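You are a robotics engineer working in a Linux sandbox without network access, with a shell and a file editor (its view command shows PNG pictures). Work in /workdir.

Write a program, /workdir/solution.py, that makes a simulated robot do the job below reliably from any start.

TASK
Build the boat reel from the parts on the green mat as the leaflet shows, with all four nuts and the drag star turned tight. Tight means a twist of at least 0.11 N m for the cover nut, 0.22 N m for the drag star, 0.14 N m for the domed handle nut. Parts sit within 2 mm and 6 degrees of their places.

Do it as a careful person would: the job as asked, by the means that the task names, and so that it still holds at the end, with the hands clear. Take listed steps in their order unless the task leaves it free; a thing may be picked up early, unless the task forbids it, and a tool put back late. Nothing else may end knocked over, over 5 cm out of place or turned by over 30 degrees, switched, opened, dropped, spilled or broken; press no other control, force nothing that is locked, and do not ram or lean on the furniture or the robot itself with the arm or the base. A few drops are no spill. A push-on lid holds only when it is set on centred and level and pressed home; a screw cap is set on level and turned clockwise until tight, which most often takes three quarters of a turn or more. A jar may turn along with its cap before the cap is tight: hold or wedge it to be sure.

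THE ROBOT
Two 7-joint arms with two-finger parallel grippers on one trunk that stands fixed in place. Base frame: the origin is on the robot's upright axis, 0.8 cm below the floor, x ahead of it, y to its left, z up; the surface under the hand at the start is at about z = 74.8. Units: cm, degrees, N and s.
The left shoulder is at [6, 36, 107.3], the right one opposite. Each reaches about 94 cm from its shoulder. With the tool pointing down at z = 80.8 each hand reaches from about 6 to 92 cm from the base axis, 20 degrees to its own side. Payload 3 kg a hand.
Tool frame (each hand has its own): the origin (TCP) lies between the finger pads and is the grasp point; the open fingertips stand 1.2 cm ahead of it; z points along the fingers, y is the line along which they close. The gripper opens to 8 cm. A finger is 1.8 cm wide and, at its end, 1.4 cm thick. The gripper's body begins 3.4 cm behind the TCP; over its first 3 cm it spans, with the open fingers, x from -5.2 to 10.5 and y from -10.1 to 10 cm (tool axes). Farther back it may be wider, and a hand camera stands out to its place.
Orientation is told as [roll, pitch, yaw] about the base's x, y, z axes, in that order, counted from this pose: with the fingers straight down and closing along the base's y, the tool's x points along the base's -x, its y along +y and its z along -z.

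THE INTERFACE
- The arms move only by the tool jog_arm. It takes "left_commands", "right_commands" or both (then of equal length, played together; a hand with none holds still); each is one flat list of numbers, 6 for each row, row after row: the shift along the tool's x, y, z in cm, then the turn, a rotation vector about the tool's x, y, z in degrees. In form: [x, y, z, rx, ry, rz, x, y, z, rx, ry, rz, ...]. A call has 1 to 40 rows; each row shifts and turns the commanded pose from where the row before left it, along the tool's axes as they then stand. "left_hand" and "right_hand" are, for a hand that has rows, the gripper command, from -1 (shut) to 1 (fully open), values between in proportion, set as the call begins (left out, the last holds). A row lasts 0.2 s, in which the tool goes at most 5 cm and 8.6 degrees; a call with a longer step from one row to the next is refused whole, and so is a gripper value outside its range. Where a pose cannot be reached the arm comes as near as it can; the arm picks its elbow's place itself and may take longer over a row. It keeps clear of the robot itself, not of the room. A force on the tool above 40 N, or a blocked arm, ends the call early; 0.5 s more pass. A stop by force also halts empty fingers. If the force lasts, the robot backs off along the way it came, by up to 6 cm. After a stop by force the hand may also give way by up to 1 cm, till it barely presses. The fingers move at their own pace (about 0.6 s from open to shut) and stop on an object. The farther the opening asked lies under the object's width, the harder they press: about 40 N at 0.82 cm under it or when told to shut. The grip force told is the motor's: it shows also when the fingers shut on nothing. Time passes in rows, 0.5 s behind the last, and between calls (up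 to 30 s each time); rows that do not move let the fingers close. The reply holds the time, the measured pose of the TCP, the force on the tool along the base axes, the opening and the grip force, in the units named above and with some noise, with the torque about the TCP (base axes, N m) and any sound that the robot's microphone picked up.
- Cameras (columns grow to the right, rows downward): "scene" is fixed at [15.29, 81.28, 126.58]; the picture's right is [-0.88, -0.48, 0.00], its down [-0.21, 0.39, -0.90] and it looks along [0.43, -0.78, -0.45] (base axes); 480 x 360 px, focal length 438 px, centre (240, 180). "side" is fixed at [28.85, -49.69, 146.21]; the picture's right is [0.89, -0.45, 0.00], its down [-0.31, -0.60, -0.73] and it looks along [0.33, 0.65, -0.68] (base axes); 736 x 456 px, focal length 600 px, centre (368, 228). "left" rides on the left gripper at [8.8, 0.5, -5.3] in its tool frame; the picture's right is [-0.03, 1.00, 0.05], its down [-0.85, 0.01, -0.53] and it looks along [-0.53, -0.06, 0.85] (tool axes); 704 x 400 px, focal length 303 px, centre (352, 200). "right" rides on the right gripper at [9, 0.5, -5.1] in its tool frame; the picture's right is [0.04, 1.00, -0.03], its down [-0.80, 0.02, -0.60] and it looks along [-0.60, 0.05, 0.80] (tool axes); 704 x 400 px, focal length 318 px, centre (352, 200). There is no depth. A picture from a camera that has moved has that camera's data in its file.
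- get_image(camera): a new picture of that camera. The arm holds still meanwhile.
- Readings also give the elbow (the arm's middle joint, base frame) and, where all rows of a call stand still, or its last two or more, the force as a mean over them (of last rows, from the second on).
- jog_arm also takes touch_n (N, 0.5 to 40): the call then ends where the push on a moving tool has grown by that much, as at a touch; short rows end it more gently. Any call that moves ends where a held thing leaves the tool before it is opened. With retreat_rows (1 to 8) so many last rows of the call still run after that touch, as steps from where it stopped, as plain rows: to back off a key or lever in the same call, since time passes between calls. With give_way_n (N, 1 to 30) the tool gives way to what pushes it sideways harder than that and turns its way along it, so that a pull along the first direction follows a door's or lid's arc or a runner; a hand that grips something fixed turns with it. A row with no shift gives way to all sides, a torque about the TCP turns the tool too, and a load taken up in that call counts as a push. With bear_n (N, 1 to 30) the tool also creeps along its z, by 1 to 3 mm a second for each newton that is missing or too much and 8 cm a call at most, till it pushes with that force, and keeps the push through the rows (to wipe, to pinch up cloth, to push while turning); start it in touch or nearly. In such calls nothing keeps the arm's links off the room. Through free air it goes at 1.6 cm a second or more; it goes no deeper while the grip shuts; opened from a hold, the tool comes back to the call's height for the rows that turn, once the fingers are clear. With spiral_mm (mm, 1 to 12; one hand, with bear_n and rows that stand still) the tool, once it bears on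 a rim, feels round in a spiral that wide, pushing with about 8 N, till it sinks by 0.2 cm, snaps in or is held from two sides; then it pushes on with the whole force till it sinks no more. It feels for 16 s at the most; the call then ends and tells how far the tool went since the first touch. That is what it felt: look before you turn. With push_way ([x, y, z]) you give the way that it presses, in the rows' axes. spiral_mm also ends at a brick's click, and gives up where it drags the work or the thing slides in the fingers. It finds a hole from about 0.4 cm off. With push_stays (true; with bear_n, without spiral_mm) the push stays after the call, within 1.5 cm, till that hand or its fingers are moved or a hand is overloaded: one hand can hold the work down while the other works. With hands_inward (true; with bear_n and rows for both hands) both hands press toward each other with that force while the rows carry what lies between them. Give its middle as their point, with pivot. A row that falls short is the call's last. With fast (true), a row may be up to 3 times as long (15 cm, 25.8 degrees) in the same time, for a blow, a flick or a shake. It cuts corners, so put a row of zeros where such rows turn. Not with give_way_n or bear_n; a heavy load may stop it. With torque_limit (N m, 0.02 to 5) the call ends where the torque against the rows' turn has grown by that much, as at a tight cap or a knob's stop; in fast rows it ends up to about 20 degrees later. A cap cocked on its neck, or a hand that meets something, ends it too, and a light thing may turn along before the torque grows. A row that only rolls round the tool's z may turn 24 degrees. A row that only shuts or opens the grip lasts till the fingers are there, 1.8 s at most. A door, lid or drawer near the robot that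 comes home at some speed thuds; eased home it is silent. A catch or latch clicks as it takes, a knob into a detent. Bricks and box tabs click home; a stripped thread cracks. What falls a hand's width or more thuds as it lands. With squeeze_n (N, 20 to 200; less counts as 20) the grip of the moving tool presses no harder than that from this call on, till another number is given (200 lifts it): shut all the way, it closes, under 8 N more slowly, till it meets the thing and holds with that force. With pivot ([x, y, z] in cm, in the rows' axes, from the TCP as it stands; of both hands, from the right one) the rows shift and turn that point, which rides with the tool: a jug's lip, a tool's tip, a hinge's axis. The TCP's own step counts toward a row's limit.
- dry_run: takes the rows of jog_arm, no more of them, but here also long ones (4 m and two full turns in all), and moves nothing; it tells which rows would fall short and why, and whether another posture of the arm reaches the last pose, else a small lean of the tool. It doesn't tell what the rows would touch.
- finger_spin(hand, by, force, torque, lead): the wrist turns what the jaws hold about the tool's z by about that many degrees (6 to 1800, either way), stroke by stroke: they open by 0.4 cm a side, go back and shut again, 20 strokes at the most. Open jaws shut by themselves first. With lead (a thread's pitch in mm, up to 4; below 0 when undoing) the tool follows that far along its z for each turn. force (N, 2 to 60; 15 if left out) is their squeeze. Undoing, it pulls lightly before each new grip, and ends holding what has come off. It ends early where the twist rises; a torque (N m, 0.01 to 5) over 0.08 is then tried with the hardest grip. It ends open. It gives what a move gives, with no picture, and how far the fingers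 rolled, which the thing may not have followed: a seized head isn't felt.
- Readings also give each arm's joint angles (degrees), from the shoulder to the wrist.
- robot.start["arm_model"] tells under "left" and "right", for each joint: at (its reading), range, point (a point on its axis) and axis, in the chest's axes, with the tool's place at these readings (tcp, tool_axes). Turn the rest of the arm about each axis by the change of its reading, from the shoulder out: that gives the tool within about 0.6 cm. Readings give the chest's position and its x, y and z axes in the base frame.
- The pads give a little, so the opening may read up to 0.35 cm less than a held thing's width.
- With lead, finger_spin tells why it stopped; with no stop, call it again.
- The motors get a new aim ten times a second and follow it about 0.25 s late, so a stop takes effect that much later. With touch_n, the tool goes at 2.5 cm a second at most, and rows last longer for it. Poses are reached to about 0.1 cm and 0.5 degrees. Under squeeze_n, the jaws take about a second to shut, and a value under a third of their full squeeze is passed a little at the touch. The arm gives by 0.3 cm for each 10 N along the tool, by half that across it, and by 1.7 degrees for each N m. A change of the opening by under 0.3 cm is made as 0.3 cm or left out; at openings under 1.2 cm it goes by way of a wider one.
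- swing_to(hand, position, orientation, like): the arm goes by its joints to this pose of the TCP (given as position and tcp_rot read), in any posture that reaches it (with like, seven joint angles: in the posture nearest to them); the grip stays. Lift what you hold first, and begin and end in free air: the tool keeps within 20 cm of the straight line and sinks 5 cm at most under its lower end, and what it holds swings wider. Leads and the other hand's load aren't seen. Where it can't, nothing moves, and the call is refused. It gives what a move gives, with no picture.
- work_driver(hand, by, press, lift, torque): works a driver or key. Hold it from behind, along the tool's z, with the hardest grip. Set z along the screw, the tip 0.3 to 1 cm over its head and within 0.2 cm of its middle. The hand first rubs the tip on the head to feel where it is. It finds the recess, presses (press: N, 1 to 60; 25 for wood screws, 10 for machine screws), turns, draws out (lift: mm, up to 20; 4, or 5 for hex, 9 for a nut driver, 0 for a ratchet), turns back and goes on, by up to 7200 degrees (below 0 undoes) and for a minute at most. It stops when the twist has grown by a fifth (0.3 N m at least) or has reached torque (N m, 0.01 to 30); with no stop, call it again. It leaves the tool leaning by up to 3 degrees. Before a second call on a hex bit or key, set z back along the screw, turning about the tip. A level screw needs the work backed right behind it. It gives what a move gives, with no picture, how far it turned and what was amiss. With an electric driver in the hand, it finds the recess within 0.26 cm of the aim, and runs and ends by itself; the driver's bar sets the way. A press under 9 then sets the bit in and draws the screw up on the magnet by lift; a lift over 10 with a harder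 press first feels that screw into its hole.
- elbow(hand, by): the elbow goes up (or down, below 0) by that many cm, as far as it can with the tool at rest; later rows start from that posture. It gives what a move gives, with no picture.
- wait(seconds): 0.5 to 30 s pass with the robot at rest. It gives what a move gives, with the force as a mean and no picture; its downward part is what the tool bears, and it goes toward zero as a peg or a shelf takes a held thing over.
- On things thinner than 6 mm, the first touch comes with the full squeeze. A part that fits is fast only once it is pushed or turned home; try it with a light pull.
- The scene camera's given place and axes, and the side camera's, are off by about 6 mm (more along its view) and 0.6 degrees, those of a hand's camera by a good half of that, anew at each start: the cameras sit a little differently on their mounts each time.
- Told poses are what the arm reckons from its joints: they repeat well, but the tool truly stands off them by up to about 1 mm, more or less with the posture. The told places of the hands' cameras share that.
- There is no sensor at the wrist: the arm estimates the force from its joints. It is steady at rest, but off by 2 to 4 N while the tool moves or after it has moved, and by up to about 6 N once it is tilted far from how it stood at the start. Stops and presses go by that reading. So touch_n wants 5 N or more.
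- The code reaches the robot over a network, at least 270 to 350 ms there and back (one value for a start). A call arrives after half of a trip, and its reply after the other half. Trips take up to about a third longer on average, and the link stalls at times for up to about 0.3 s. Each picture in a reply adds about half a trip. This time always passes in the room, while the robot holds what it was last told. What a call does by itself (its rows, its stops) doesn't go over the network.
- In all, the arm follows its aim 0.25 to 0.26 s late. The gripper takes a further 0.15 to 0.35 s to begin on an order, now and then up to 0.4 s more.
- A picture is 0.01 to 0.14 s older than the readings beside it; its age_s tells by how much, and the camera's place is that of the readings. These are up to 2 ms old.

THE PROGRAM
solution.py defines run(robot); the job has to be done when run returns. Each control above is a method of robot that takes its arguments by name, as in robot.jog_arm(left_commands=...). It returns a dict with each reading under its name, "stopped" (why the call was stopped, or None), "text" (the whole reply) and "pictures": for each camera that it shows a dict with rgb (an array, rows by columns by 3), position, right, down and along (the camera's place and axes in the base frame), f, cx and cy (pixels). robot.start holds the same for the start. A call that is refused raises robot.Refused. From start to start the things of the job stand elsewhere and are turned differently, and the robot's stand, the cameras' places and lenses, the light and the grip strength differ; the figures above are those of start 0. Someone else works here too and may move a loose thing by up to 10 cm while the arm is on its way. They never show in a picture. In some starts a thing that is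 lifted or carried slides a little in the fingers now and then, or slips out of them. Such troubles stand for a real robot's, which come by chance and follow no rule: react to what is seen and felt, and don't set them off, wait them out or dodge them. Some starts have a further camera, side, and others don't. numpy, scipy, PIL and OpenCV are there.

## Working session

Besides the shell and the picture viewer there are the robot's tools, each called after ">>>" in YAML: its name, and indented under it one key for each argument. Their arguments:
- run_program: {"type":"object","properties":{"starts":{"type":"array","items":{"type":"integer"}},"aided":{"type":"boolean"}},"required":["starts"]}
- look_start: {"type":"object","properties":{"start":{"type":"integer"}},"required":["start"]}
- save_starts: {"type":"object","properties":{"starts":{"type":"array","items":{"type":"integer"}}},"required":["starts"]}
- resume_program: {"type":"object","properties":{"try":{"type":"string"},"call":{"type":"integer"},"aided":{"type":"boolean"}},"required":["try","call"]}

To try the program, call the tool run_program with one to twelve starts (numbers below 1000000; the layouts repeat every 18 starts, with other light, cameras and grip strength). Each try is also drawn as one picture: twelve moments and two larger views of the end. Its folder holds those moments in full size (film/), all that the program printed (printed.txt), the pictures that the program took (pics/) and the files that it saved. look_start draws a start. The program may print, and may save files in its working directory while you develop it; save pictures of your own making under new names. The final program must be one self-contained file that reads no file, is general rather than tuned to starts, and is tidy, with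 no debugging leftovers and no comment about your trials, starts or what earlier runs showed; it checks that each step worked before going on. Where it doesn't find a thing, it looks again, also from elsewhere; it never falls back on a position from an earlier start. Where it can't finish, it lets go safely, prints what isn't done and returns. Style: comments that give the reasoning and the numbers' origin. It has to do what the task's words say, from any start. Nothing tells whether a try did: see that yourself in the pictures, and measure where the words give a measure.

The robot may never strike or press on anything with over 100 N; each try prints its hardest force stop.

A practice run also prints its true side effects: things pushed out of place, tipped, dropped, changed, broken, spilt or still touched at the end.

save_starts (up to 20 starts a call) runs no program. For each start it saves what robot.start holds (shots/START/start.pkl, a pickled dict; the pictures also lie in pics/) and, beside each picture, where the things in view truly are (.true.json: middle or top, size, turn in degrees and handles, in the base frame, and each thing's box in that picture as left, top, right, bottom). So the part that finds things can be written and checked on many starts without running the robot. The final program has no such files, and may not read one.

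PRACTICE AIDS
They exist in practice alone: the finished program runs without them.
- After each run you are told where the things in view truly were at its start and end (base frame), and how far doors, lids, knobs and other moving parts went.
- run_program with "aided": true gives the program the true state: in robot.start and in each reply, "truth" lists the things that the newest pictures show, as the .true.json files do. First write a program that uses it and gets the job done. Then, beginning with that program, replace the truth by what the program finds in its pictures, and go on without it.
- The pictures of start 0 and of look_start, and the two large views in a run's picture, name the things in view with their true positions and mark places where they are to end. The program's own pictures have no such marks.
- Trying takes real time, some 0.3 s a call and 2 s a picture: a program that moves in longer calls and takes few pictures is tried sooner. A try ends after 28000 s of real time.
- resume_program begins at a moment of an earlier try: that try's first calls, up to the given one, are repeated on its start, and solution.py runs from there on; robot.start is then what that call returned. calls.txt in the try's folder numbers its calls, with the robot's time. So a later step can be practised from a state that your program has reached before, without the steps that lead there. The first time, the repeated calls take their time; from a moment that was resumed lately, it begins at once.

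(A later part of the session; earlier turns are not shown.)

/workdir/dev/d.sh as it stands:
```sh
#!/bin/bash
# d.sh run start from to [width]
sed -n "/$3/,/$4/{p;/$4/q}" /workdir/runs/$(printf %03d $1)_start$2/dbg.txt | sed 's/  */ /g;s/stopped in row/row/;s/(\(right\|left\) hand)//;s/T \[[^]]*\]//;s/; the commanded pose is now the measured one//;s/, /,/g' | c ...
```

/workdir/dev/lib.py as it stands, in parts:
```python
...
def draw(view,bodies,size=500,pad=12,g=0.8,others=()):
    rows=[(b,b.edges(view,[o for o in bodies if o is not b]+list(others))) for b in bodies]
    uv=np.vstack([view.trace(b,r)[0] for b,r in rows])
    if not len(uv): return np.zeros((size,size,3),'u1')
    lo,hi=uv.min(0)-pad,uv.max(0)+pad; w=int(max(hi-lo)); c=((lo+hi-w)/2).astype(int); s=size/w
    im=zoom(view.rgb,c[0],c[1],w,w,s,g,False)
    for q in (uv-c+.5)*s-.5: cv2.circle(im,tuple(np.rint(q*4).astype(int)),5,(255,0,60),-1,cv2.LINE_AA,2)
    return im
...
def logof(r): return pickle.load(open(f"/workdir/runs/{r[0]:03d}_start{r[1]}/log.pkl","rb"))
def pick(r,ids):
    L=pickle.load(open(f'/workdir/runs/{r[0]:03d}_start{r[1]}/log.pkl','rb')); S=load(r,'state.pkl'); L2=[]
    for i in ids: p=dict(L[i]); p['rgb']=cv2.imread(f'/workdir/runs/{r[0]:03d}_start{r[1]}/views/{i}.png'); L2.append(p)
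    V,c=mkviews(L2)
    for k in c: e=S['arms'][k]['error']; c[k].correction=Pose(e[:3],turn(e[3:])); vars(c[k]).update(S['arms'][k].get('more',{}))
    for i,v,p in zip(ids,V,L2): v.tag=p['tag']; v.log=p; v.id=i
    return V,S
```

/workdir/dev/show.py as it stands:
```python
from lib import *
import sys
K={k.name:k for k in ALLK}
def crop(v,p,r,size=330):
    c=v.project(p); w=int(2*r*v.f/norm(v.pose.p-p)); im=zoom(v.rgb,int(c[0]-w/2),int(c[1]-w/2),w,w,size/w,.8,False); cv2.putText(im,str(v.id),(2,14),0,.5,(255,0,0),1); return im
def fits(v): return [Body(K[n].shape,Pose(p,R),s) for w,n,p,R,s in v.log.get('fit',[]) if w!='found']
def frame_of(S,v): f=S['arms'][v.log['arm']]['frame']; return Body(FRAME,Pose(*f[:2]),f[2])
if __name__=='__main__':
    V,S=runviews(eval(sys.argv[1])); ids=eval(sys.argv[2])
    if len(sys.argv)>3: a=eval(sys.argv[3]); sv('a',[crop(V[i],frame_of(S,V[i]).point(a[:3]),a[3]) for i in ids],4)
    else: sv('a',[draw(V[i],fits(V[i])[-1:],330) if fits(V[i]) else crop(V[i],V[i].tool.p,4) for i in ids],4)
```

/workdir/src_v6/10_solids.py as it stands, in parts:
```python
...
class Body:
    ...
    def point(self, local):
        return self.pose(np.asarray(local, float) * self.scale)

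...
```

```bash
cd /workdir/dev; sync; ./d.sh 49 167 "CHECKPOINT 2" "there is no free" 200 | head -120
```

```text
CHECKPOINT 2 191 406s cpu 114s 334MB
MOVE bridge ('right','cost 0.3 tilt 0 rake 0.0 yaw 0 stroke 0')
 [192] r [35.3,29.76,88.8] [0.1,0.4,103.6] F [1.3,-1.0,-0.2]  w 1.69 0.1 
 [193] r {'right_hand': -0.45} [35.31,29.75,88.82] [0.1,0.3,103.6] F [1.3,-1.0,-0.2]  w 2.2 0.1 
 sighted 70 bridge 0.89 [37.06 31.73 74.81] t0 
 [195] r {'touch_n': 6} [35.19,30.05,82.41] [0.0,-0.2,103.2] F [0.4,-1.9,1.0]  w 2.2 0.2 
 sighted 71 bridge 0.90 [37.06 31.67 74.95] t0 
 [197] r {'touch_n': 6} [35.26,29.91,80.03] [0.0,-0.2,103.2] F [0.2,-0.9,0.5]  w 2.2 0.1 
 sighted 72 bridge 0.93 [37.05 31.67 74.97] t0 
 [199] r {'right_hand': -1.0} [35.26,29.9,80.02] [0.0,-0.2,103.2] F [0.2,-1.2,0.5]  w 0.88 25.3 
 gripped 73 bridge 0.94 w -0.03 load [0.01 0. 0.05] 
 [201] r [35.26,29.85,82.46] [0.0,-0.1,103.2] F [1.1,-0.6,-4.8]  w 0.88 24.8 
 [202] r [54.87,10.59,95.85] [-0.2,-0.4,63.7] F [-0.1,0.1,-1.6]  w 0.88 25.3 
 held 74 bridge 0.82 
 [204] r {'touch_n': 8} [54.98,10.49,92.23] [-0.2,-0.4,63.7] F [0.3,-1.0,0.8]  w 0.88 25.6 
 held 75 bridge 0.83 
 frame [-0.02 0.04 0.06] -0.06
 [206] r [54.92,10.57,91.57] [0.6,-0.2,63.2] F [0.5,-0.1,0.0]  w 0.88 25.0 
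 [207] r {'touch_n': 6} [54.93,10.65,89.63] [-0.1,-0.3,63.2] F [1.9,-0.2,0.9]  w 0.88 25.1 row 20 : TOUCH
 felt bridge 0 [ 0.02 0.05 10.01] to 7.60 w 0.88
 [208] r [54.9,10.48,89.89] [-0.1,-0.3,63.7] F [1.5,-0.2,0.0]  w 0.88 24.8 
 [209] r {'touch_n': 6} [54.9,10.47,89.62] [0.1,-0.5,63.7] F [1.7,-0.6,0.7]  w 0.88 25.3 row 6 : TOUCH
 felt bridge 0.06 [-0.03 -0.09 10. ] to 7.60 w 0.88
 [210] r [54.96,10.61,89.89] [0.1,-0.5,63.7] F [1.6,-0.2,0.0]  w 0.88 24.3 
 [211] r {'touch_n': 6} [54.97,10.63,89.66] [0.1,-0.5,63.7] F [1.2,0.1,1.0]  w 0.88 24.5 row 6 : TOUCH
 felt bridge -0.06 [ 0.05 0.07 10.04] to 7.60 w 0.88
 [212] r {'bear_n': 10,'spiral_mm': 4.0,'push_way': [0.008726535498373936,-0.0017452619091421202,0.9999604000354534]} [54.9,10.53,89.44] [-0.4,-0.8,62.9] F [1.1,0.4,6.3]  w 0.88 24.9 the right tool we
 felt bridge None [ 0.03 -0.06 9.84] to 7.60 w 0.88
 [213] r [54.84,10.29,89.43] [0.3,0.0,63.4] F [0.3,-1.3,-0.2]  w 0.88 24.8 
 [214] r {'touch_n': 6} [54.87,10.31,89.42] [0.3,0.0,63.4] F [0.0,-1.7,0.4]  w 0.88 24.9 row 4 : TOUCH
 felt bridge 0.15 [-0.11 -0.3 9.77] to 7.60 w 0.88
 [215] r [54.95,10.67,89.69] [0.1,-0.3,63.5] F [0.2,-1.6,-0.5]  w 0.88 24.6 
 [216] r {'touch_n': 6} [54.96,10.66,89.47] [0.0,-0.3,63.5] F [0.1,-1.0,0.7]  w 0.88 25.0 row 5 : TOUCH
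 felt bridge -0.15 [0.04 0.08 9.84] to 7.60 w 0.88
 [217] r [54.82,10.4,89.71] [0.1,-0.3,63.5] F [0.5,-0.9,-0.8]  w 0.88 25.1 
 [218] r {'touch_n': 6} [54.82,10.42,89.43] [0.0,-0.3,63.5] F [-0.7,-1.3,0.8]  w 0.88 25.0 row 6 : TOUCH
 felt bridge 0.25 [-0.12 -0.16 9.8 ] to 7.60 w 0.88
 [219] r [55.03,10.72,90.05] [0.0,-0.3,63.4] F [-2.6,-6.5,3.1]  w 0.88 25.0 
 [220] r {'touch_n': 6} [55.0,10.81,89.5] [0.0,-0.3,63.5] F [0.3,-2.0,1.2]  w 0.9 25.0 row 4 : TOUCH
 felt bridge -0.25 [0.09 0.23 9.88] to 7.60 w 0.90
 [221] r [54.96,10.59,89.74] [0.1,-0.4,63.5] F [0.8,-0.4,-0.5]  w 0.88 24.8 
 [222] r {'touch_n': 6} [54.97,10.6,89.44] [-0.2,-0.6,63.5] F [1.0,-0.9,0.6]  w 0.88 25.0 row 7 : TOUCH
 felt bridge 0 [0.08 0.03 9.83] to 7.60 w 0.88
 [223] r {'bear_n': 10,'spiral_mm': 4.0,'push_way': [0.010471784116245792,0.0034904600205918593,0.9999390773573494]} [54.64,10.33,89.3] [-0.6,-1.0,61.8] F [-0.6,-0.4,7.6]  w 0.88 24.7 the right tool w
 felt bridge None [-0.23 -0.3 9.71] to 7.60 w 0.88
 [224] r [54.99,10.43,95.24] [0.5,-0.1,63.5] F [0.0,-1.5,-2.3]  w 0.88 24.9 
 SLID 76 bridge 0.09 0.44 [-0. 0. -0.48] [0. 0. 0.] old new 
 [226] r {'touch_n': 8} [54.86,10.53,91.77] [0.3,-0.4,63.5] F [1.2,-1.4,-0.4]  w 0.88 25.0 
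 held 77 bridge 0.44 
 frame [-0.02 0.03 0.1 ] -0.18
 [228] r [54.95,10.62,91.34] [-0.3,0.0,63.6] F [0.8,-0.7,3.1]  w 0.88 25.3 
 [229] r {'touch_n': 6} [54.91,10.52,89.4] [-0.1,-0.1,63.5] F [0.2,-1.2,2.1]  w 0.88 24.8 row 17 : TOUCH
 felt bridge 0 [-0.03 -0.07 10.23] to 7.60 w 0.88
 [230] r [54.84,10.52,89.64] [0.0,-0.8,63.5] F [0.0,-1.1,0.6]  w 0.88 25.2 
 [231] r {'touch_n': 6} [54.9,10.54,89.41] [-0.1,-0.8,63.5] F [0.2,-1.1,2.2]  w 0.88 25.7 row 6 : TOUCH
 felt bridge 0.06 [-0.01 0.01 10.25] to 7.60 w 0.88
 [232] r [54.92,10.59,89.62] [0.3,-0.3,63.0] F [1.0,-0.8,-1.0]  w 0.88 24.7 
 [233] r {'touch_n': 6} [54.94,10.59,89.43] [0.2,-0.4,63.0] F [0.4,-0.5,0.0]  w 0.88 24.9 row 6 : TOUCH
 felt bridge -0.06 [ 0. 0.02 10.25] to 7.60 w 0.88
 [234] r {'bear_n': 10,'spiral_mm': 4.0,'push_way': [0.006981260297961551,-0.0034905663505110296,0.9999695385116509]} [54.83,10.53,87.4] [-0.9,0.3,63.1] F [0.8,0.7,-0.2]  w 0.88 24.7 the right tool we
 felt bridge None [-0.07 -0.13 8.18] to 7.60 w 0.88
 [235] r [54.84,10.37,87.74] [-0.1,-0.2,63.6] F [2.3,-0.5,-1.5]  w 0.88 25.6 
 [236] r {'touch_n': 6} [54.91,10.55,87.42] [-0.1,-0.2,63.6] F [1.9,-0.9,0.9]  w 0.88 25.1 row 6 : TOUCH
 felt bridge 0.15 [-0.02 -0.02 8.18] to 7.60 w 0.88
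 [237] r [54.98,10.55,87.7] [0.3,-0.5,63.1] F [1.6,-0.2,-0.1]  w 0.88 24.9 
 [238] r {'touch_n': 6} [54.99,10.67,87.32] [0.0,-0.5,63.1] F [1.6,-1.3,1.8]  w 0.88 25.2 row 6 : TOUCH
 felt bridge -0.15 [0.08 0.1 8.08] to 7.60 w 0.88
 [239] r [54.76,10.33,87.61] [0.1,-0.4,63.6] F [1.8,-0.7,-0.5]  w 0.88 24.9 
 [240] r {'touch_n': 6} [54.83,10.41,87.51] [0.0,-0.7,63.7] F [3.6,2.9,-1.6]  w 0.88 25.4 row 6 : TOUCH
 felt bridge 0.25 [-0.1 -0.12 8.28] to 7.60 w 0.88
 [241] r [54.94,10.63,87.78] [-0.1,0.0,63.1] F [0.1,-1.6,-0.1]  w 0.88 25.0 
 [242] r {'touch_n': 6} [55.03,10.71,87.33] [-0.1,0.0,63.2] F [0.8,-0.5,2.0]  w 0.88 25.0 row 7 : TOUCH
 felt bridge -0.25 [0.11 0.1 8.08] to 7.60 w 0.88
 [243] r [54.9,10.65,87.57] [0.0,-0.7,63.6] F [1.0,-1.0,-0.3]  w 0.88 25.1 
 [244] r {'touch_n': 6} [54.97,10.62,87.32] [-0.1,-0.7,63.6] F [1.1,-1.6,1.2]  w 0.88 24.8 row 6 : TOUCH
 felt bridge 0 [0.07 0.08 8.08] to 7.60 w 0.88
 [245] r {'bear_n': 10,'spiral_mm': 4.0,'push_way': [0.012217000835247172,0.001745198111449739,0.9999238466874083]} [55.01,10.81,87.39] [-0.1,-0.1,62.9] F [0.2,-2.2,-0.3]  w 0.88 25.0 the right tool w
 felt bridge None [0.1 0.2 8.14] to 7.60 w 0.88
FAILED it does not go into its place
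FAILED there is no free place for it
```

View /workdir/runs/049_start167/film.png

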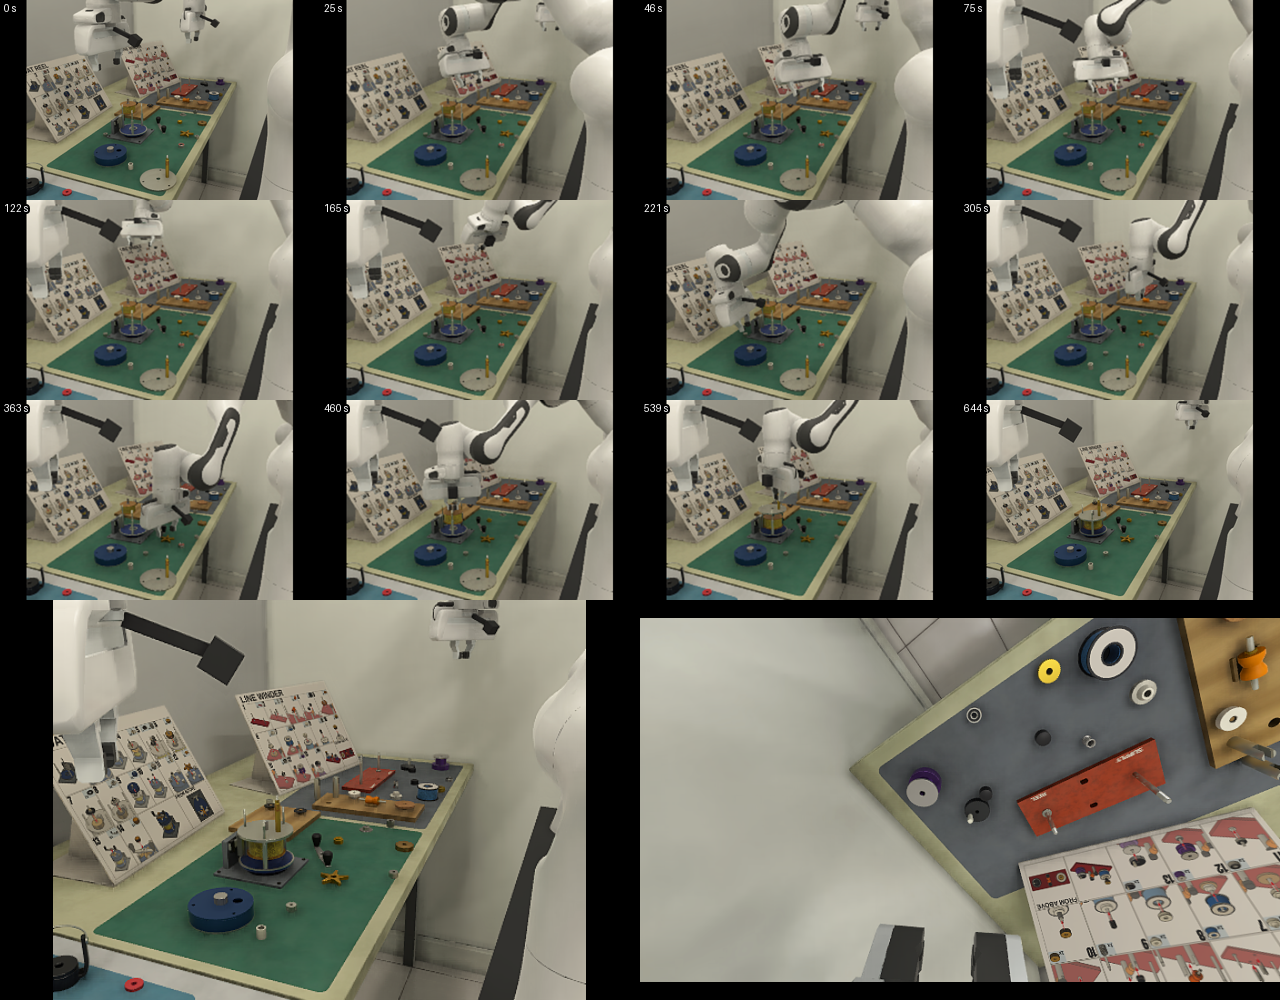

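```bash
cd /workdir/dev; ./d.sh 49 167 "CHECKPOINT 0" "CHECKPOINT 2" 220 | grep -E "felt|placed|MOVE|pressed|frame|held|gripped"; grep -n "spiral" ../runs/049_start167/dbg.txt | sed 's/.*w 0/w 0/' | cut -c1-300; cat > t.py <<'E'
from show import *
V,S=pick((49,167),[68,69,74,75,76,77])
ims=[]
for v in V:
    f=frame_of(S,v)
    ims.append(draw(v,fits(v)[-1:],500) if fits(v) else crop(v,f.point([0,0,8]),7,500))
sv('a',ims,3)
E
python3 t.py
```

```text
MOVE bearing ('right','cost 9.3 tilt 0 rake 0.0 yaw 57 stroke 0')
 gripped 57 bearing 0.90 w -0.16 load [-0.03 -0.01 0.07] 
 held 58 bearing 0.86 
 held 59 bearing 0.76 
 frame [-0.02 0.06 0.1 ] -0.05
 felt bearing 0 [0.01 0. 2.74] to 2.35 w 1.96
 felt bearing None [-0. 0.03 2.21] to 2.35 w 1.98
pressed [ 0.15 -0.04 -1.78]
 placed 60 bearing 0.75 rise -0.00 lean 6.0 
MOVE spool ('right','cost 1.2 tilt 0 rake 0.0 yaw 122 stroke 0')
 gripped 65 spool 0.75 w -0.01 load [-0.03 -0.01 0.05] 
 held 66 spool 0.81 
 held 67 spool 0.85 
 frame [-0.02 0.05 0.12] 0.02
 felt spool 0 [ 0.01 -0.02 2.71] to 2.55 w 0.88
 placed 68 spool 0.80 rise 0.10 lean 3.9 
145:  [160]  r {'bear_n': 20, 'spiral_mm': 2.0, 'push_way': [0.003490651415223733, -0.005235931932136121, 0.9999801999887294]} [57.43, 10.77, 78.81] [0.2, -0.5, 61.2] F [0.7, -0.1, 2.2] T [0.11, 0.08, -0.13] w 1.98 24.4 the right tool went since the first touch: [-0.03, 0.04, -0.43] | stopped in row
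w 0.88 24.9 the right tool went since the first touch: [-0.09, -0.12, -0.2]
w 0.88 24.7 the right tool went since the first touch: [-0.33, -0.31, -0.18]
w 0.88 24.7 the right tool went since the first touch: [-0.11, -0.06, -2.02] | stopped in row 5 (right hand): it sank and bears again, or is held from two sides; the commanded pose is now the measured one
w 0.88 25.0 the right tool went since the first touch: [0.06, 0.19, 0.07] | stopped in row 5 (right hand): it sank and bears again, or is held from two sides; the commanded pose is now the measured one
```

View /workdir/v/a.png

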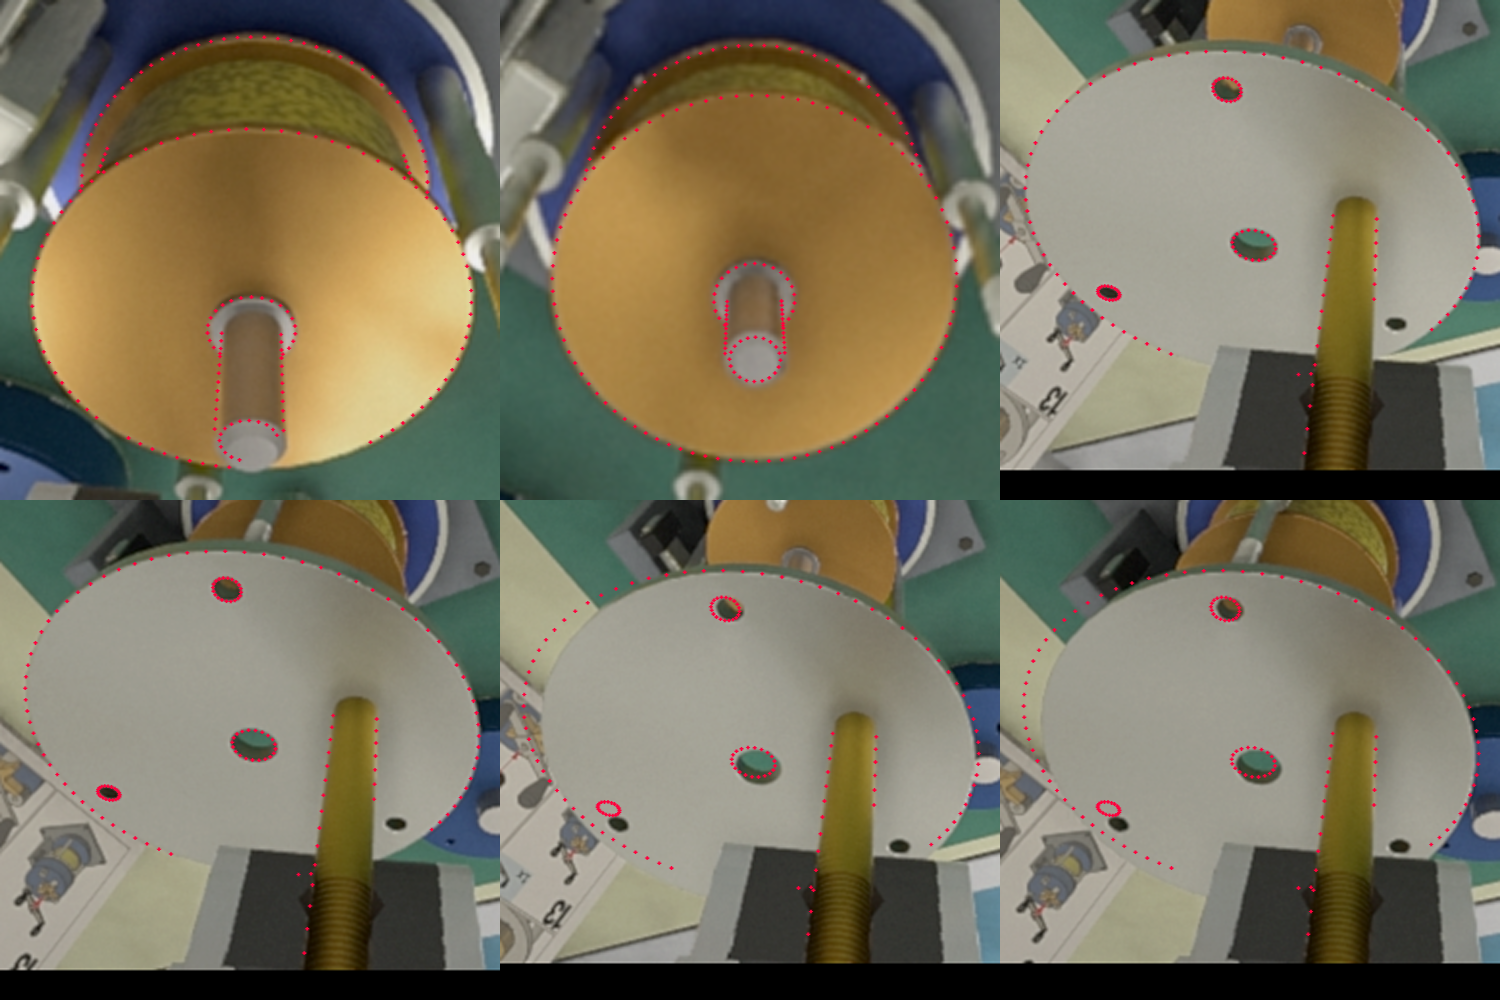

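```bash
cd /workdir/runs; ls */dbg.txt | wc -l; for d in 03[1-9]* 04*; do [ -s $d/dbg.txt ] || continue; grep -q "placed bearing" $d/dbg.txt || continue; echo $d $(grep -E "placed [0-9]+ (bearing|spool)" $d/dbg.txt | awk '{print $3,$6,$8}') "|" $(grep "^pressed" $d/dbg.txt | tr -d '[]' | awk '{print $4}') "| bridge:" $(grep "felt bridge" $d/dbg.txt | tr -d '[]' | awk '{print $6}') "| g" $(grep -m1 -B1 "gripped" $d/dbg.txt | head -1 | sed 's/.* w //'); done | cut -c1-220
```

```text
129
```

```bash
cd /workdir/dev; sed -n '/MOVE bearing/,/CHECKPOINT 2/p' ../runs/049_start167/dbg.txt | sed 's/  */ /g;s/, /,/g' | tail -n +12 | cut -c1-330 | head -60; cat > t.py <<'E'
from show import *
V,S=pick((49,167),[59,60,61,66,67])
ims=[]
for v in V:
    f=frame_of(S,v)
    ims.append(crop(v,f.point([0,0,3]),2.5,500))
V,S=pick((49,185),[i for i,p in enumerate(logof((49,185))) if p['tag'].startswith('check_place bearing')])
for v in V[:1]:
    f=frame_of(S,v)
    ims.append(crop(v,f.point([0,0,3]),2.5,500))
sv('a',ims,3)
E
python3 t.py
```

```text
 [154] r [57.47,10.74,89.58] [-0.1,0.1,61.8] F [0.7,-1.4,0.3] T [0.21,0.12,-0.09] w 1.96 25.3 
 held 58 bearing 0.86 
 [156] r {'touch_n': 8} [57.39,10.74,80.4] [-0.1,0.1,61.9] F [0.8,-1.1,1.5] T [0.08,-0.2,-0.11] w 1.96 25.3 
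 held 59 bearing 0.76 
 frame [-0.02 0.06 0.1 ] -0.05
 [158] r [57.38,10.72,79.84] [0.3,-0.2,61.4] F [1.5,-1.4,0.1] T [0.24,-0.04,-0.05] w 1.96 25.1 
 [159] r {'touch_n': 6} [57.45,10.75,79.32] [0.3,-0.2,61.4] F [0.7,-0.9,1.4] T [0.16,-0.06,-0.09] w 1.96 24.8 stopped in row 7 (right hand): TOUCH
 felt bearing 0 [0.01 0. 2.74] to 2.35 w 1.96
 [160] r {'bear_n': 20,'spiral_mm': 2.0,'push_way': [0.003490651415223733,-0.005235931932136121,0.9999801999887294]} [57.43,10.77,78.81] [0.2,-0.5,61.2] F [0.7,-0.1,2.2] T [0.11,0.08,-0.13] w 1.98 24.4 the right tool went since the first touch: [-0.03,0.04,-0.43] | stopped in row 5 (right hand): it sank and bears again,or is hel
 felt bearing None [-0. 0.03 2.21] to 2.35 w 1.98
 [161] r {'right_hand': -0.27} [57.43,10.77,78.81] [0.2,-0.5,61.2] F [0.5,-0.1,1.4] T [0.07,0.07,-0.15] w 2.97 0.0 
 [162] r [57.44,10.71,81.25] [0.2,-0.5,61.2] F [0.5,0.0,-1.3] T [-0.07,0.2,-0.09] w 2.97 0.0 
 [163] r {'right_hand': -1.0} [57.44,10.72,81.24] [0.2,-0.5,61.2] F [0.5,0.0,-1.4] T [-0.07,0.22,-0.09] w 0.0 19.5 
 [164] r {'touch_n': 8} [57.45,10.75,79.77] [0.2,-0.5,61.2] F [1.0,-1.0,1.8] T [0.13,0.19,-0.03] w 0.0 20.1 
 [165] r {'touch_n': 28} [57.58,10.73,79.53] [0.1,-1.0,61.1] F [0.0,-3.7,4.1] T [0.12,0.17,-0.1] w 0.0 20.0 stopped in row 18 (right hand): TOUCH
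pressed [ 0.15 -0.04 -1.78]
 [166] r [57.41,10.94,81.23] [0.4,0.0,61.1] F [0.2,-1.1,-1.4] T [0.14,0.0,-0.09] w 0.0 19.7 
 [167] r {'right_hand': -0.27} [57.41,10.95,81.23] [0.4,0.0,61.1] F [0.2,-1.0,-1.4] T [0.11,0.02,-0.1] w 2.9 0.2 
 [169] r [57.42,10.95,88.28] [0.4,0.0,61.1] F [0.3,-0.6,-1.3] T [0.06,-0.09,-0.14] w 2.9 0.1 
 placed 60 bearing 0.75 rise -0.00 lean 6.0 
CHECKPOINT 1 170 365s cpu 111s 334MB
MOVE spool ('right','cost 1.2 tilt 0 rake 0.0 yaw 122 stroke 0')
 [171] r [70.27,-5.87,90.38] [-0.3,0.4,9.9] F [0.9,0.2,0.7] T [-0.03,0.07,-0.11] w 2.9 0.1 
 [172] r {'right_hand': -0.45} [70.26,-5.86,90.38] [-0.3,0.4,9.9] F [0.9,0.3,0.7] T [-0.03,0.06,-0.12] w 2.2 0.2 
 sighted 62 spool 0.70 [70.13 -6.01 75.06] t0 
 [174] r {'touch_n': 6} [70.1,-6.02,83.82] [-0.2,0.0,9.9] F [0.7,-1.5,1.6] T [0.21,0.12,-0.1] w 2.2 0.0 
 sighted 63 spool 0.73 [70.15 -5.99 75.01] t0 
 [176] r {'touch_n': 6} [70.11,-5.98,81.35] [-0.2,0.0,10.4] F [0.6,-0.1,1.2] T [-0.01,0.1,0.01] w 2.2 0.0 
 sighted 64 spool 0.75 [70.15 -5.99 75.02] t0 
 [178] r {'right_hand': -1.0} [70.13,-6.0,81.36] [0.3,0.1,10.4] F [0.3,0.5,1.1] T [0.0,0.03,-0.02] w 0.9 24.5 
 gripped 65 spool 0.75 w -0.01 load [-0.03 -0.01 0.05] 
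 [180] r [70.14,-6.03,83.78] [0.3,0.1,10.4] F [0.4,0.4,-3.6] T [0.0,0.03,-0.13] w 0.9 25.6 
 [181] r [57.47,10.95,94.08] [0.3,0.1,127.0] F [1.0,-1.4,-1.5] T [0.15,-0.07,-0.01] w 0.88 25.4 
 held 66 spool 0.81 
 [183] r {'touch_n': 8} [57.45,10.61,85.66] [0.4,0.1,126.5] F [-0.6,-0.1,-0.1] T [0.12,-0.02,-0.17] w 0.88 24.9 
 held 67 spool 0.85 
 frame [-0.02 0.05 0.12] 0.02
 [185] r [57.48,10.74,85.03] [-0.1,0.2,127.0] F [0.3,-0.6,0.5] T [0.16,0.07,-0.07] w 0.88 25.6 
 [186] r {'touch_n': 6} [57.44,10.71,83.91] [-0.2,0.1,126.6] F [0.3,-0.4,2.2] T [0.14,0.07,-0.23] w 0.88 25.1 stopped in row 13 (right hand): TOUCH
 felt spool 0 [ 0.01 -0.02 2.71] to 2.55 w 0.88
 [187] r {'right_hand': -0.57} [57.44,10.72,83.9] [-0.2,0.1,126.6] F [0.4,0.0,2.1] T [0.13,0.07,-0.24] w 1.69 0.0 
 [188] r [57.4,10.69,86.46] [-0.2,0.1,126.5] F [0.0,-0.5,-1.7] T [-0.02,-0.02,-0.04] w 1.69 0.2 
 [190] r [57.36,10.79,93.45] [-0.2,0.1,126.5] F [1.0,-0.6,-2.1] T [0.03,0.06,-0.05] w 1.69 0.1 
 placed 68 spool 0.80 rise 0.10 lean 3.9 
CHECKPOINT 2 191 406s cpu 114s 334MB
```

View /workdir/v/a.png

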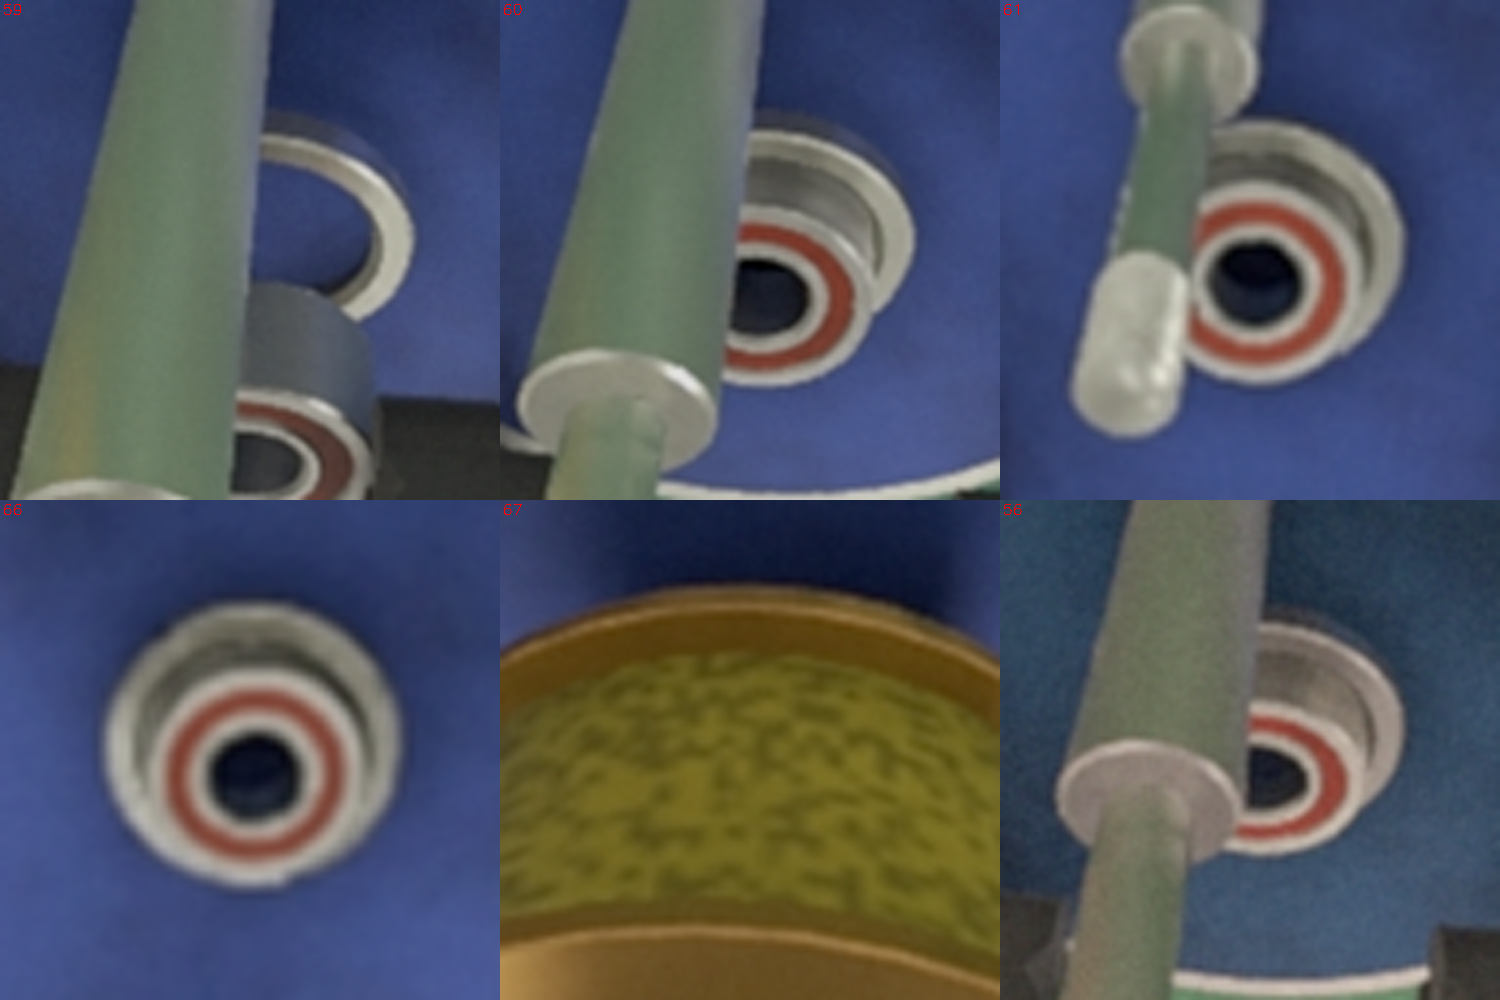

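```bash
cd /workdir/runs; for d in 0[2-4]*; do [ -s $d/dbg.txt ] || continue; grep -qE "placed [0-9]+ spool" $d/dbg.txt || continue; echo ${d/_start//} $(grep -E "placed [0-9]+ (bearing|spool)" $d/dbg.txt | awk '{print substr($3,1,2),$6,$8}') "| sp" $(grep "felt spool" $d/dbg.txt | tr -d '[]' | awk '{print $6}') "| br" $(grep "felt bridge" $d/dbg.txt | tr -d '[]' | awk '{print $6}') "| co" $(grep "felt gear cover" $d/dbg.txt | tr -d '[]' | awk '{print $7}') "| g" $(grep -m1 -B1 "gripped" $d/dbg.txt | head -1 | sed 's/.* w [0-9.]* //'); done | cut -c1-200
```

```text
022/41 be 0.05 4.2 sp 0.16 0.5 | sp -0.03 | br 0.01 -0.01 | co -0.03 | g 23.0
022/42 be -0.05 1.4 sp 0.10 0.6 | sp 0.01 | br -0.02 | co | g 26.9
022/43 be -0.05 1.6 sp 0.10 0.5 | sp 0.05 | br 0. | co -0.03 | g 33.8
026/36 be -0.05 0.9 sp -0.00 0.2 | sp 2.56 | br 7.72 | co | g 36.1
026/37 be 0.00 1.0 sp 0.00 0.2 | sp 2.52 | br 7.66 | co 9.09 8.14 | g 23.7
026/38 be -0.00 0.6 sp 0.05 0.3 | sp 2.53 | br 7.68 | co 9.03 9.25 9.17 8.12 | g 38.0
026/39 be -0.05 0.4 sp -0.00 0.1 | sp 2.46 | br 7.67 | co 8.14 | g 27.9
026/40 be -0.05 1.1 sp 0.00 0.4 | sp 2.48 | br 7.66 | co 8.17 | g 34.5
026/42 be 0.05 2.5 sp 0.05 0.5 | sp 2.56 | br 7.72 | co 8.13 | g 26.8
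026/44 be -0.00 0.9 sp -0.00 0.5 | sp 2.54 | br 7.69 | co 8.14 | g 43.1
026/45 be -0.00 0.5 sp 0.05 0.3 | sp 2.59 | br 11.41 11.42 11.4 7.63 | co 8.15 | g 28.1
026/46 be 0.00 1.1 sp 0.05 0.4 | sp 2.59 | br 7.75 | co 8.24 | g 29.0
026/47 be -0.00 0.9 sp 0.00 0.1 | sp 2.58 | br 7.74 | co 7.98 | g 28.4
026/49 be -0.05 1.3 sp -0.15 0.3 | sp 2.52 | br 7.64 | co 8.18 | g 37.6
026/50 be -0.00 1.3 sp 0.05 0.3 | sp 2.58 | br 11.46 11.48 7.72 | co 8.12 | g 33.1
027/55 be 0.05 0.3 sp 0.00 0.3 | sp 2.55 | br 7.68 | co 8.13 | g 28.8
027/56 be 0.00 1.2 sp 0.05 0.5 | sp 2.54 | br 7.64 | co 8.07 | g 33.0
027/59 be -0.00 1.5 sp 0.05 0.1 | sp 2.55 | br 7.63 | co 8.11 | g 22.8
027/60 be 0.05 1.9 sp 0.00 0.2 | sp 2.57 | br 11.35 11.46 7.69 | co 8.07 | g 42.2
027/62 be 0.05 0.8 sp 0.00 0.2 | sp 2.51 | br 7.72 | co | g 31.0
027/63 be -0.00 0.6 sp -0.00 0.5 | sp 2.54 | br 7.73 | co 8.03 | g 25.3
027/64 be -0.05 1.7 sp 0.00 0.2 | sp 2.51 | br 7.67 | co 8.15 | g 41.7
027/66 be -0.05 0.9 sp -0.11 0.2 | sp 2.55 | br 7.74 | co 9. 9.05 8.11 | g 40.0
027/67 be -0.05 0.9 sp -0.15 0.2 | sp 2.49 | br 7.65 | co 8.15 | g 42.9
027/69 be -0.11 1.5 sp -0.05 0.4 | sp 2.59 | br 7.73 | co 8.21 | g 33.0
027/70 be 0.00 0.7 sp -0.00 0.2 | sp 2.51 | br 11.26 11.28 7.61 | co 8.02 | g 31.4
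027/71 be 0.05 2.8 sp -0.00 0.1 | sp 2.49 | br 11.35 11.48 7.69 | co 8.09 | g 27.0
030/2 sp 0.81 2.3 sp -0.20 0.6 sp 0.81 3.1 | sp | br | co | g 24.4
030/23 sp 0.57 2.9 sp 0.83 1.1 sp 0.83 2.9 be -0.21 0.7 be -0.21 1.1 be -0.21 0.4 be -0.21 1.6 be -0.21 0.8 be -0.21 1.6 | sp | br | co | g 42.0
031/100 be 0.00 1.1 sp 0.00 0.7 | sp 2.54 | br 7.7 | co 9.14 9.18 8.16 | g 27.9
031/101 be 0.00 1.5 sp -0.00 0.5 | sp 2.55 | br 7.73 | co 8.17 | g 28.6
031/102 be 0.00 0.6 sp -0.00 0.1 | sp 3.27 2.48 | br 7.66 | co 8.08 | g 39.6
031/103 be -0.00 1.3 sp -0.10 0.4 | sp 2.54 | br 7.67 | co 8.15 | g 23.9
031/104 be 0.05 0.8 sp 0.05 0.1 | sp 2.51 | br 7.7 | co 8.09 | g 30.4
031/105 be 0.05 1.9 sp 0.05 0.2 | sp 2.55 | br 7.72 | co 8.11 | g 29.9
031/106 be 0.05 0.9 sp -0.00 0.3 | sp 2.56 | br 7.69 | co 8.83 7.86 | g 41.4
031/107 be 0.05 0.3 sp 0.05 0.4 | sp 2.51 | br 7.75 | co 8.14 | g 24.2
031/108 be -0.00 1.0 sp 0.00 0.3 | sp 2.55 | br 7.66 | co 9.14 9.14 9.17 8.14 | g 30.2
031/109 be -0.00 0.5 sp -0.05 0.2 | sp 2.55 | br 7.67 | co 9.08 9.13 8.13 | g 26.1
031/110 be -0.05 0.9 sp -0.00 0.2 | sp 2.54 | br 7.68 | co 8.21 | g 35.3
031/111 be 0.05 1.5 sp -0.00 0.0 | sp 2.52 | br 7.64 | co 8.12 | g 36.8
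032/112 be 0.00 0.4 sp -0.05 0.5 | sp 2.51 | br 7.72 | co 8.19 | g 35.1
032/113 be -0.00 1.2 sp -0.05 0.1 | sp 2.56 | br 7.67 | co 8.14 | g 27.3
032/114 be -0.00 0.6 sp 0.10 0.7 | sp 2.59 | br 7.63 | co 8.09 | g 32.0
032/115 be -0.00 1.0 sp 0.00 0.2 | sp 3.25 2.54 | br 7.73 | co | g 43.2
032/116 be -0.20 1.3 be -0.20 2.0 be -0.20 1.1 be -0.05 1.8 sp 0.81 2.0 sp 0.71 2.8 sp 0.71 3.4 sp 0.51 4.1 sp 0.81 0.6 sp 0.81 3.2 sp 0.46 2.4 sp 0.81 1.5 sp 0.81 3.8 | sp 3.89 3.9 3.9 3.62 3.65 3.62
032/117 be 0.05 0.5 sp 0.85 1.3 sp -0.21 3.0 sp 0.80 1.3 sp 0.80 1.2 sp -0.21 1.3 sp 0.74 1.8 sp 0.85 1.7 sp -0.21 2.6 sp 0.69 2.7 sp -0.21 1.9 sp -0.21 1.0 sp 0.74 1.9 | sp | br | co | g 30.8
032/118 be -0.05 0.7 sp -0.05 0.2 | sp 2.45 | br 11.27 7.62 | co 8.13 | g 32.1
032/119 be -0.21 0.5 be -0.21 1.0 be -0.21 0.2 be -0.21 0.8 be -0.21 0.9 be -0.21 0.6 be 0.05 0.8 sp -0.05 0.5 | sp 2.58 | br 7.69 | co 8.16 | g 31.7
032/120 be -0.00 0.7 sp 0.64 2.6 sp 0.75 2.2 sp 0.75 2.0 sp 0.70 1.6 sp 0.70 1.9 sp 0.70 3.0 sp 0.64 2.6 sp 0.86 2.6 sp 0.70 0.6 sp 0.64 2.3 sp 0.80 2.0 sp 0.70 1.0 sp 0.75 3.5 sp 0.80 2.6 sp 0.70 0.3
032/121 be 0.00 0.7 sp -0.10 0.3 | sp 2.52 | br 7.73 | co | g 31.1
032/122 be 0.00 0.6 sp 0.00 0.0 | sp 2.56 | br 7.7 | co | g 28.0
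032/123 be -0.00 1.2 sp -0.05 0.3 | sp 2.51 | br 11.74 11.72 11.73 7.31 | co 8.48 8.49 8.47 8.48 8.65 8.49 8.74 8.5 8.51 8.48 8.22 | g 26.5
035/117 sp 0.69 0.9 sp -0.16 1.2 sp -0.21 1.8 sp -0.00 0.1 | sp 2.5 | br | co | g 30.9
036/116 sp -0.05 0.4 | sp 2.54 | br | co | g 31.1
039/124 be -0.00 1.1 sp 0.00 0.2 | sp 2.55 | br 7.7 | co 8.14 | g 37.2
039/125 be 0.00 1.8 sp 0.67 1.0 sp 0.77 3.2 sp 0.82 1.0 sp 0.77 2.0 sp 0.77 3.6 sp 0.82 1.7 sp 0.82 0.4 sp 0.82 2.5 sp 0.82 2.1 sp 0.62 0.6 sp 0.62 1.6 sp 0.82 2.7 | sp | br | co | g 32.4
039/126 be 0.00 1.1 sp -0.05 0.2 | sp 2.59 | br 7.73 | co | g 45.0
039/127 be 0.00 1.8 sp -0.00 0.2 | sp 2.57 | br 7.66 | co 8.65 8.67 8.67 8.63 8.81 8.6 8.63 8.63 8.57 8.5 8.16 | g 33.7
039/129 be -0.00 0.9 sp 0.77 0.8 sp 0.82 2.0 sp 0.05 2.2 sp 0.82 3.5 sp 0.82 4.0 sp -0.10 3.6 sp 0.00 3.4 sp 0.66 2.7 sp 0.82 4.5 sp 0.77 2.4 sp 0.82 3.3 sp 0.26 0.4 sp 0.15 0.1 sp 0.82 1.5 sp 0.82 3.
039/130 be -0.05 2.6 sp 0.00 0.5 | sp 2.55 | br 7.7 | co 8.15 | g 37.7
039/131 be 0.00 0.9 sp 0.05 0.2 | sp 2.54 | br 7.63 | co 8.17 | g 38.2
039/132 be -0.00 1.0 sp 0.05 0.5 | sp 2.52 | br 11.4 11.28 7.68 | co | g 26.7
039/133 be 0.00 0.5 sp -0.00 0.4 | sp 2.54 | br 7.71 | co 8.11 | g 33.1
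039/135 be -0.05 1.2 sp -0.00 0.3 | sp 2.59 | br | co | g 30.9
042/136 be 0.05 0.7 sp -0.05 0.3 | sp 2.56 | br 7.73 | co 8.12 | g 23.5
042/137 be -0.00 1.9 sp 0.00 0.2 | sp 2.6 | br 7.74 | co 7.95 | g 33.5
042/138 be 0.05 0.6 sp 0.00 0.0 | sp 2.68 | br 7.7 | co 8.15 | g 30.1
042/139 be -0.00 0.7 sp -0.15 0.9 | sp 2.52 | br 7.76 | co 8.07 | g 20.8
042/140 be 0.05 0.6 sp -0.05 0.1 | sp 2.55 | br 7.69 | co 9.05 9.04 8.11 | g 26.4
042/141 be -0.00 1.7 sp 0.05 0.0 | sp 2.56 | br 7.69 | co 8.11 | g 25.1
042/142 be 0.05 0.9 sp 0.05 0.2 | sp 2.58 | br 7.63 | co 8.03 | g 37.9
042/148 be -0.05 0.7 sp 0.00 0.4 | sp 2.56 | br 7.78 | co 8.16 | g 42.7
042/149 be 0.05 0.3 sp 0.05 0.8 | sp 2.6 | br 10.42 9.39 7.72 | co 9.11 9.12 9.03 8.12 | g 39.3
042/150 be -0.05 0.6 sp 0.00 0.4 | sp 2.57 | br 7.68 | co 9.09 9.12 8.15 | g 26.8
042/152 be -0.05 1.5 sp -0.00 0.3 | sp 2.55 | br 7.67 | co 8.19 | g 32.0
042/153 be -0.05 0.8 sp 0.05 0.3 | sp 3.33 3.34 2.58 | br 11.34 11.52 11.47 7.71 | co 8.15 | g 36.4
049/167 be -0.00 6.0 sp 0.10 3.9 | sp 2.71 | br 10.01 10. 10.04 9.84 9.77 9.84 9.8 9.88 9.83 9.71 10.23 10.25 10.25 8.18 8.18 8.08 8.28 8.08 8.08 8.14 | co | g 25.2
049/185 be 0.05 1.1 sp -0.00 0.2 | sp 2.53 | br 7.7 | co 8.08 | g 27.6
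```

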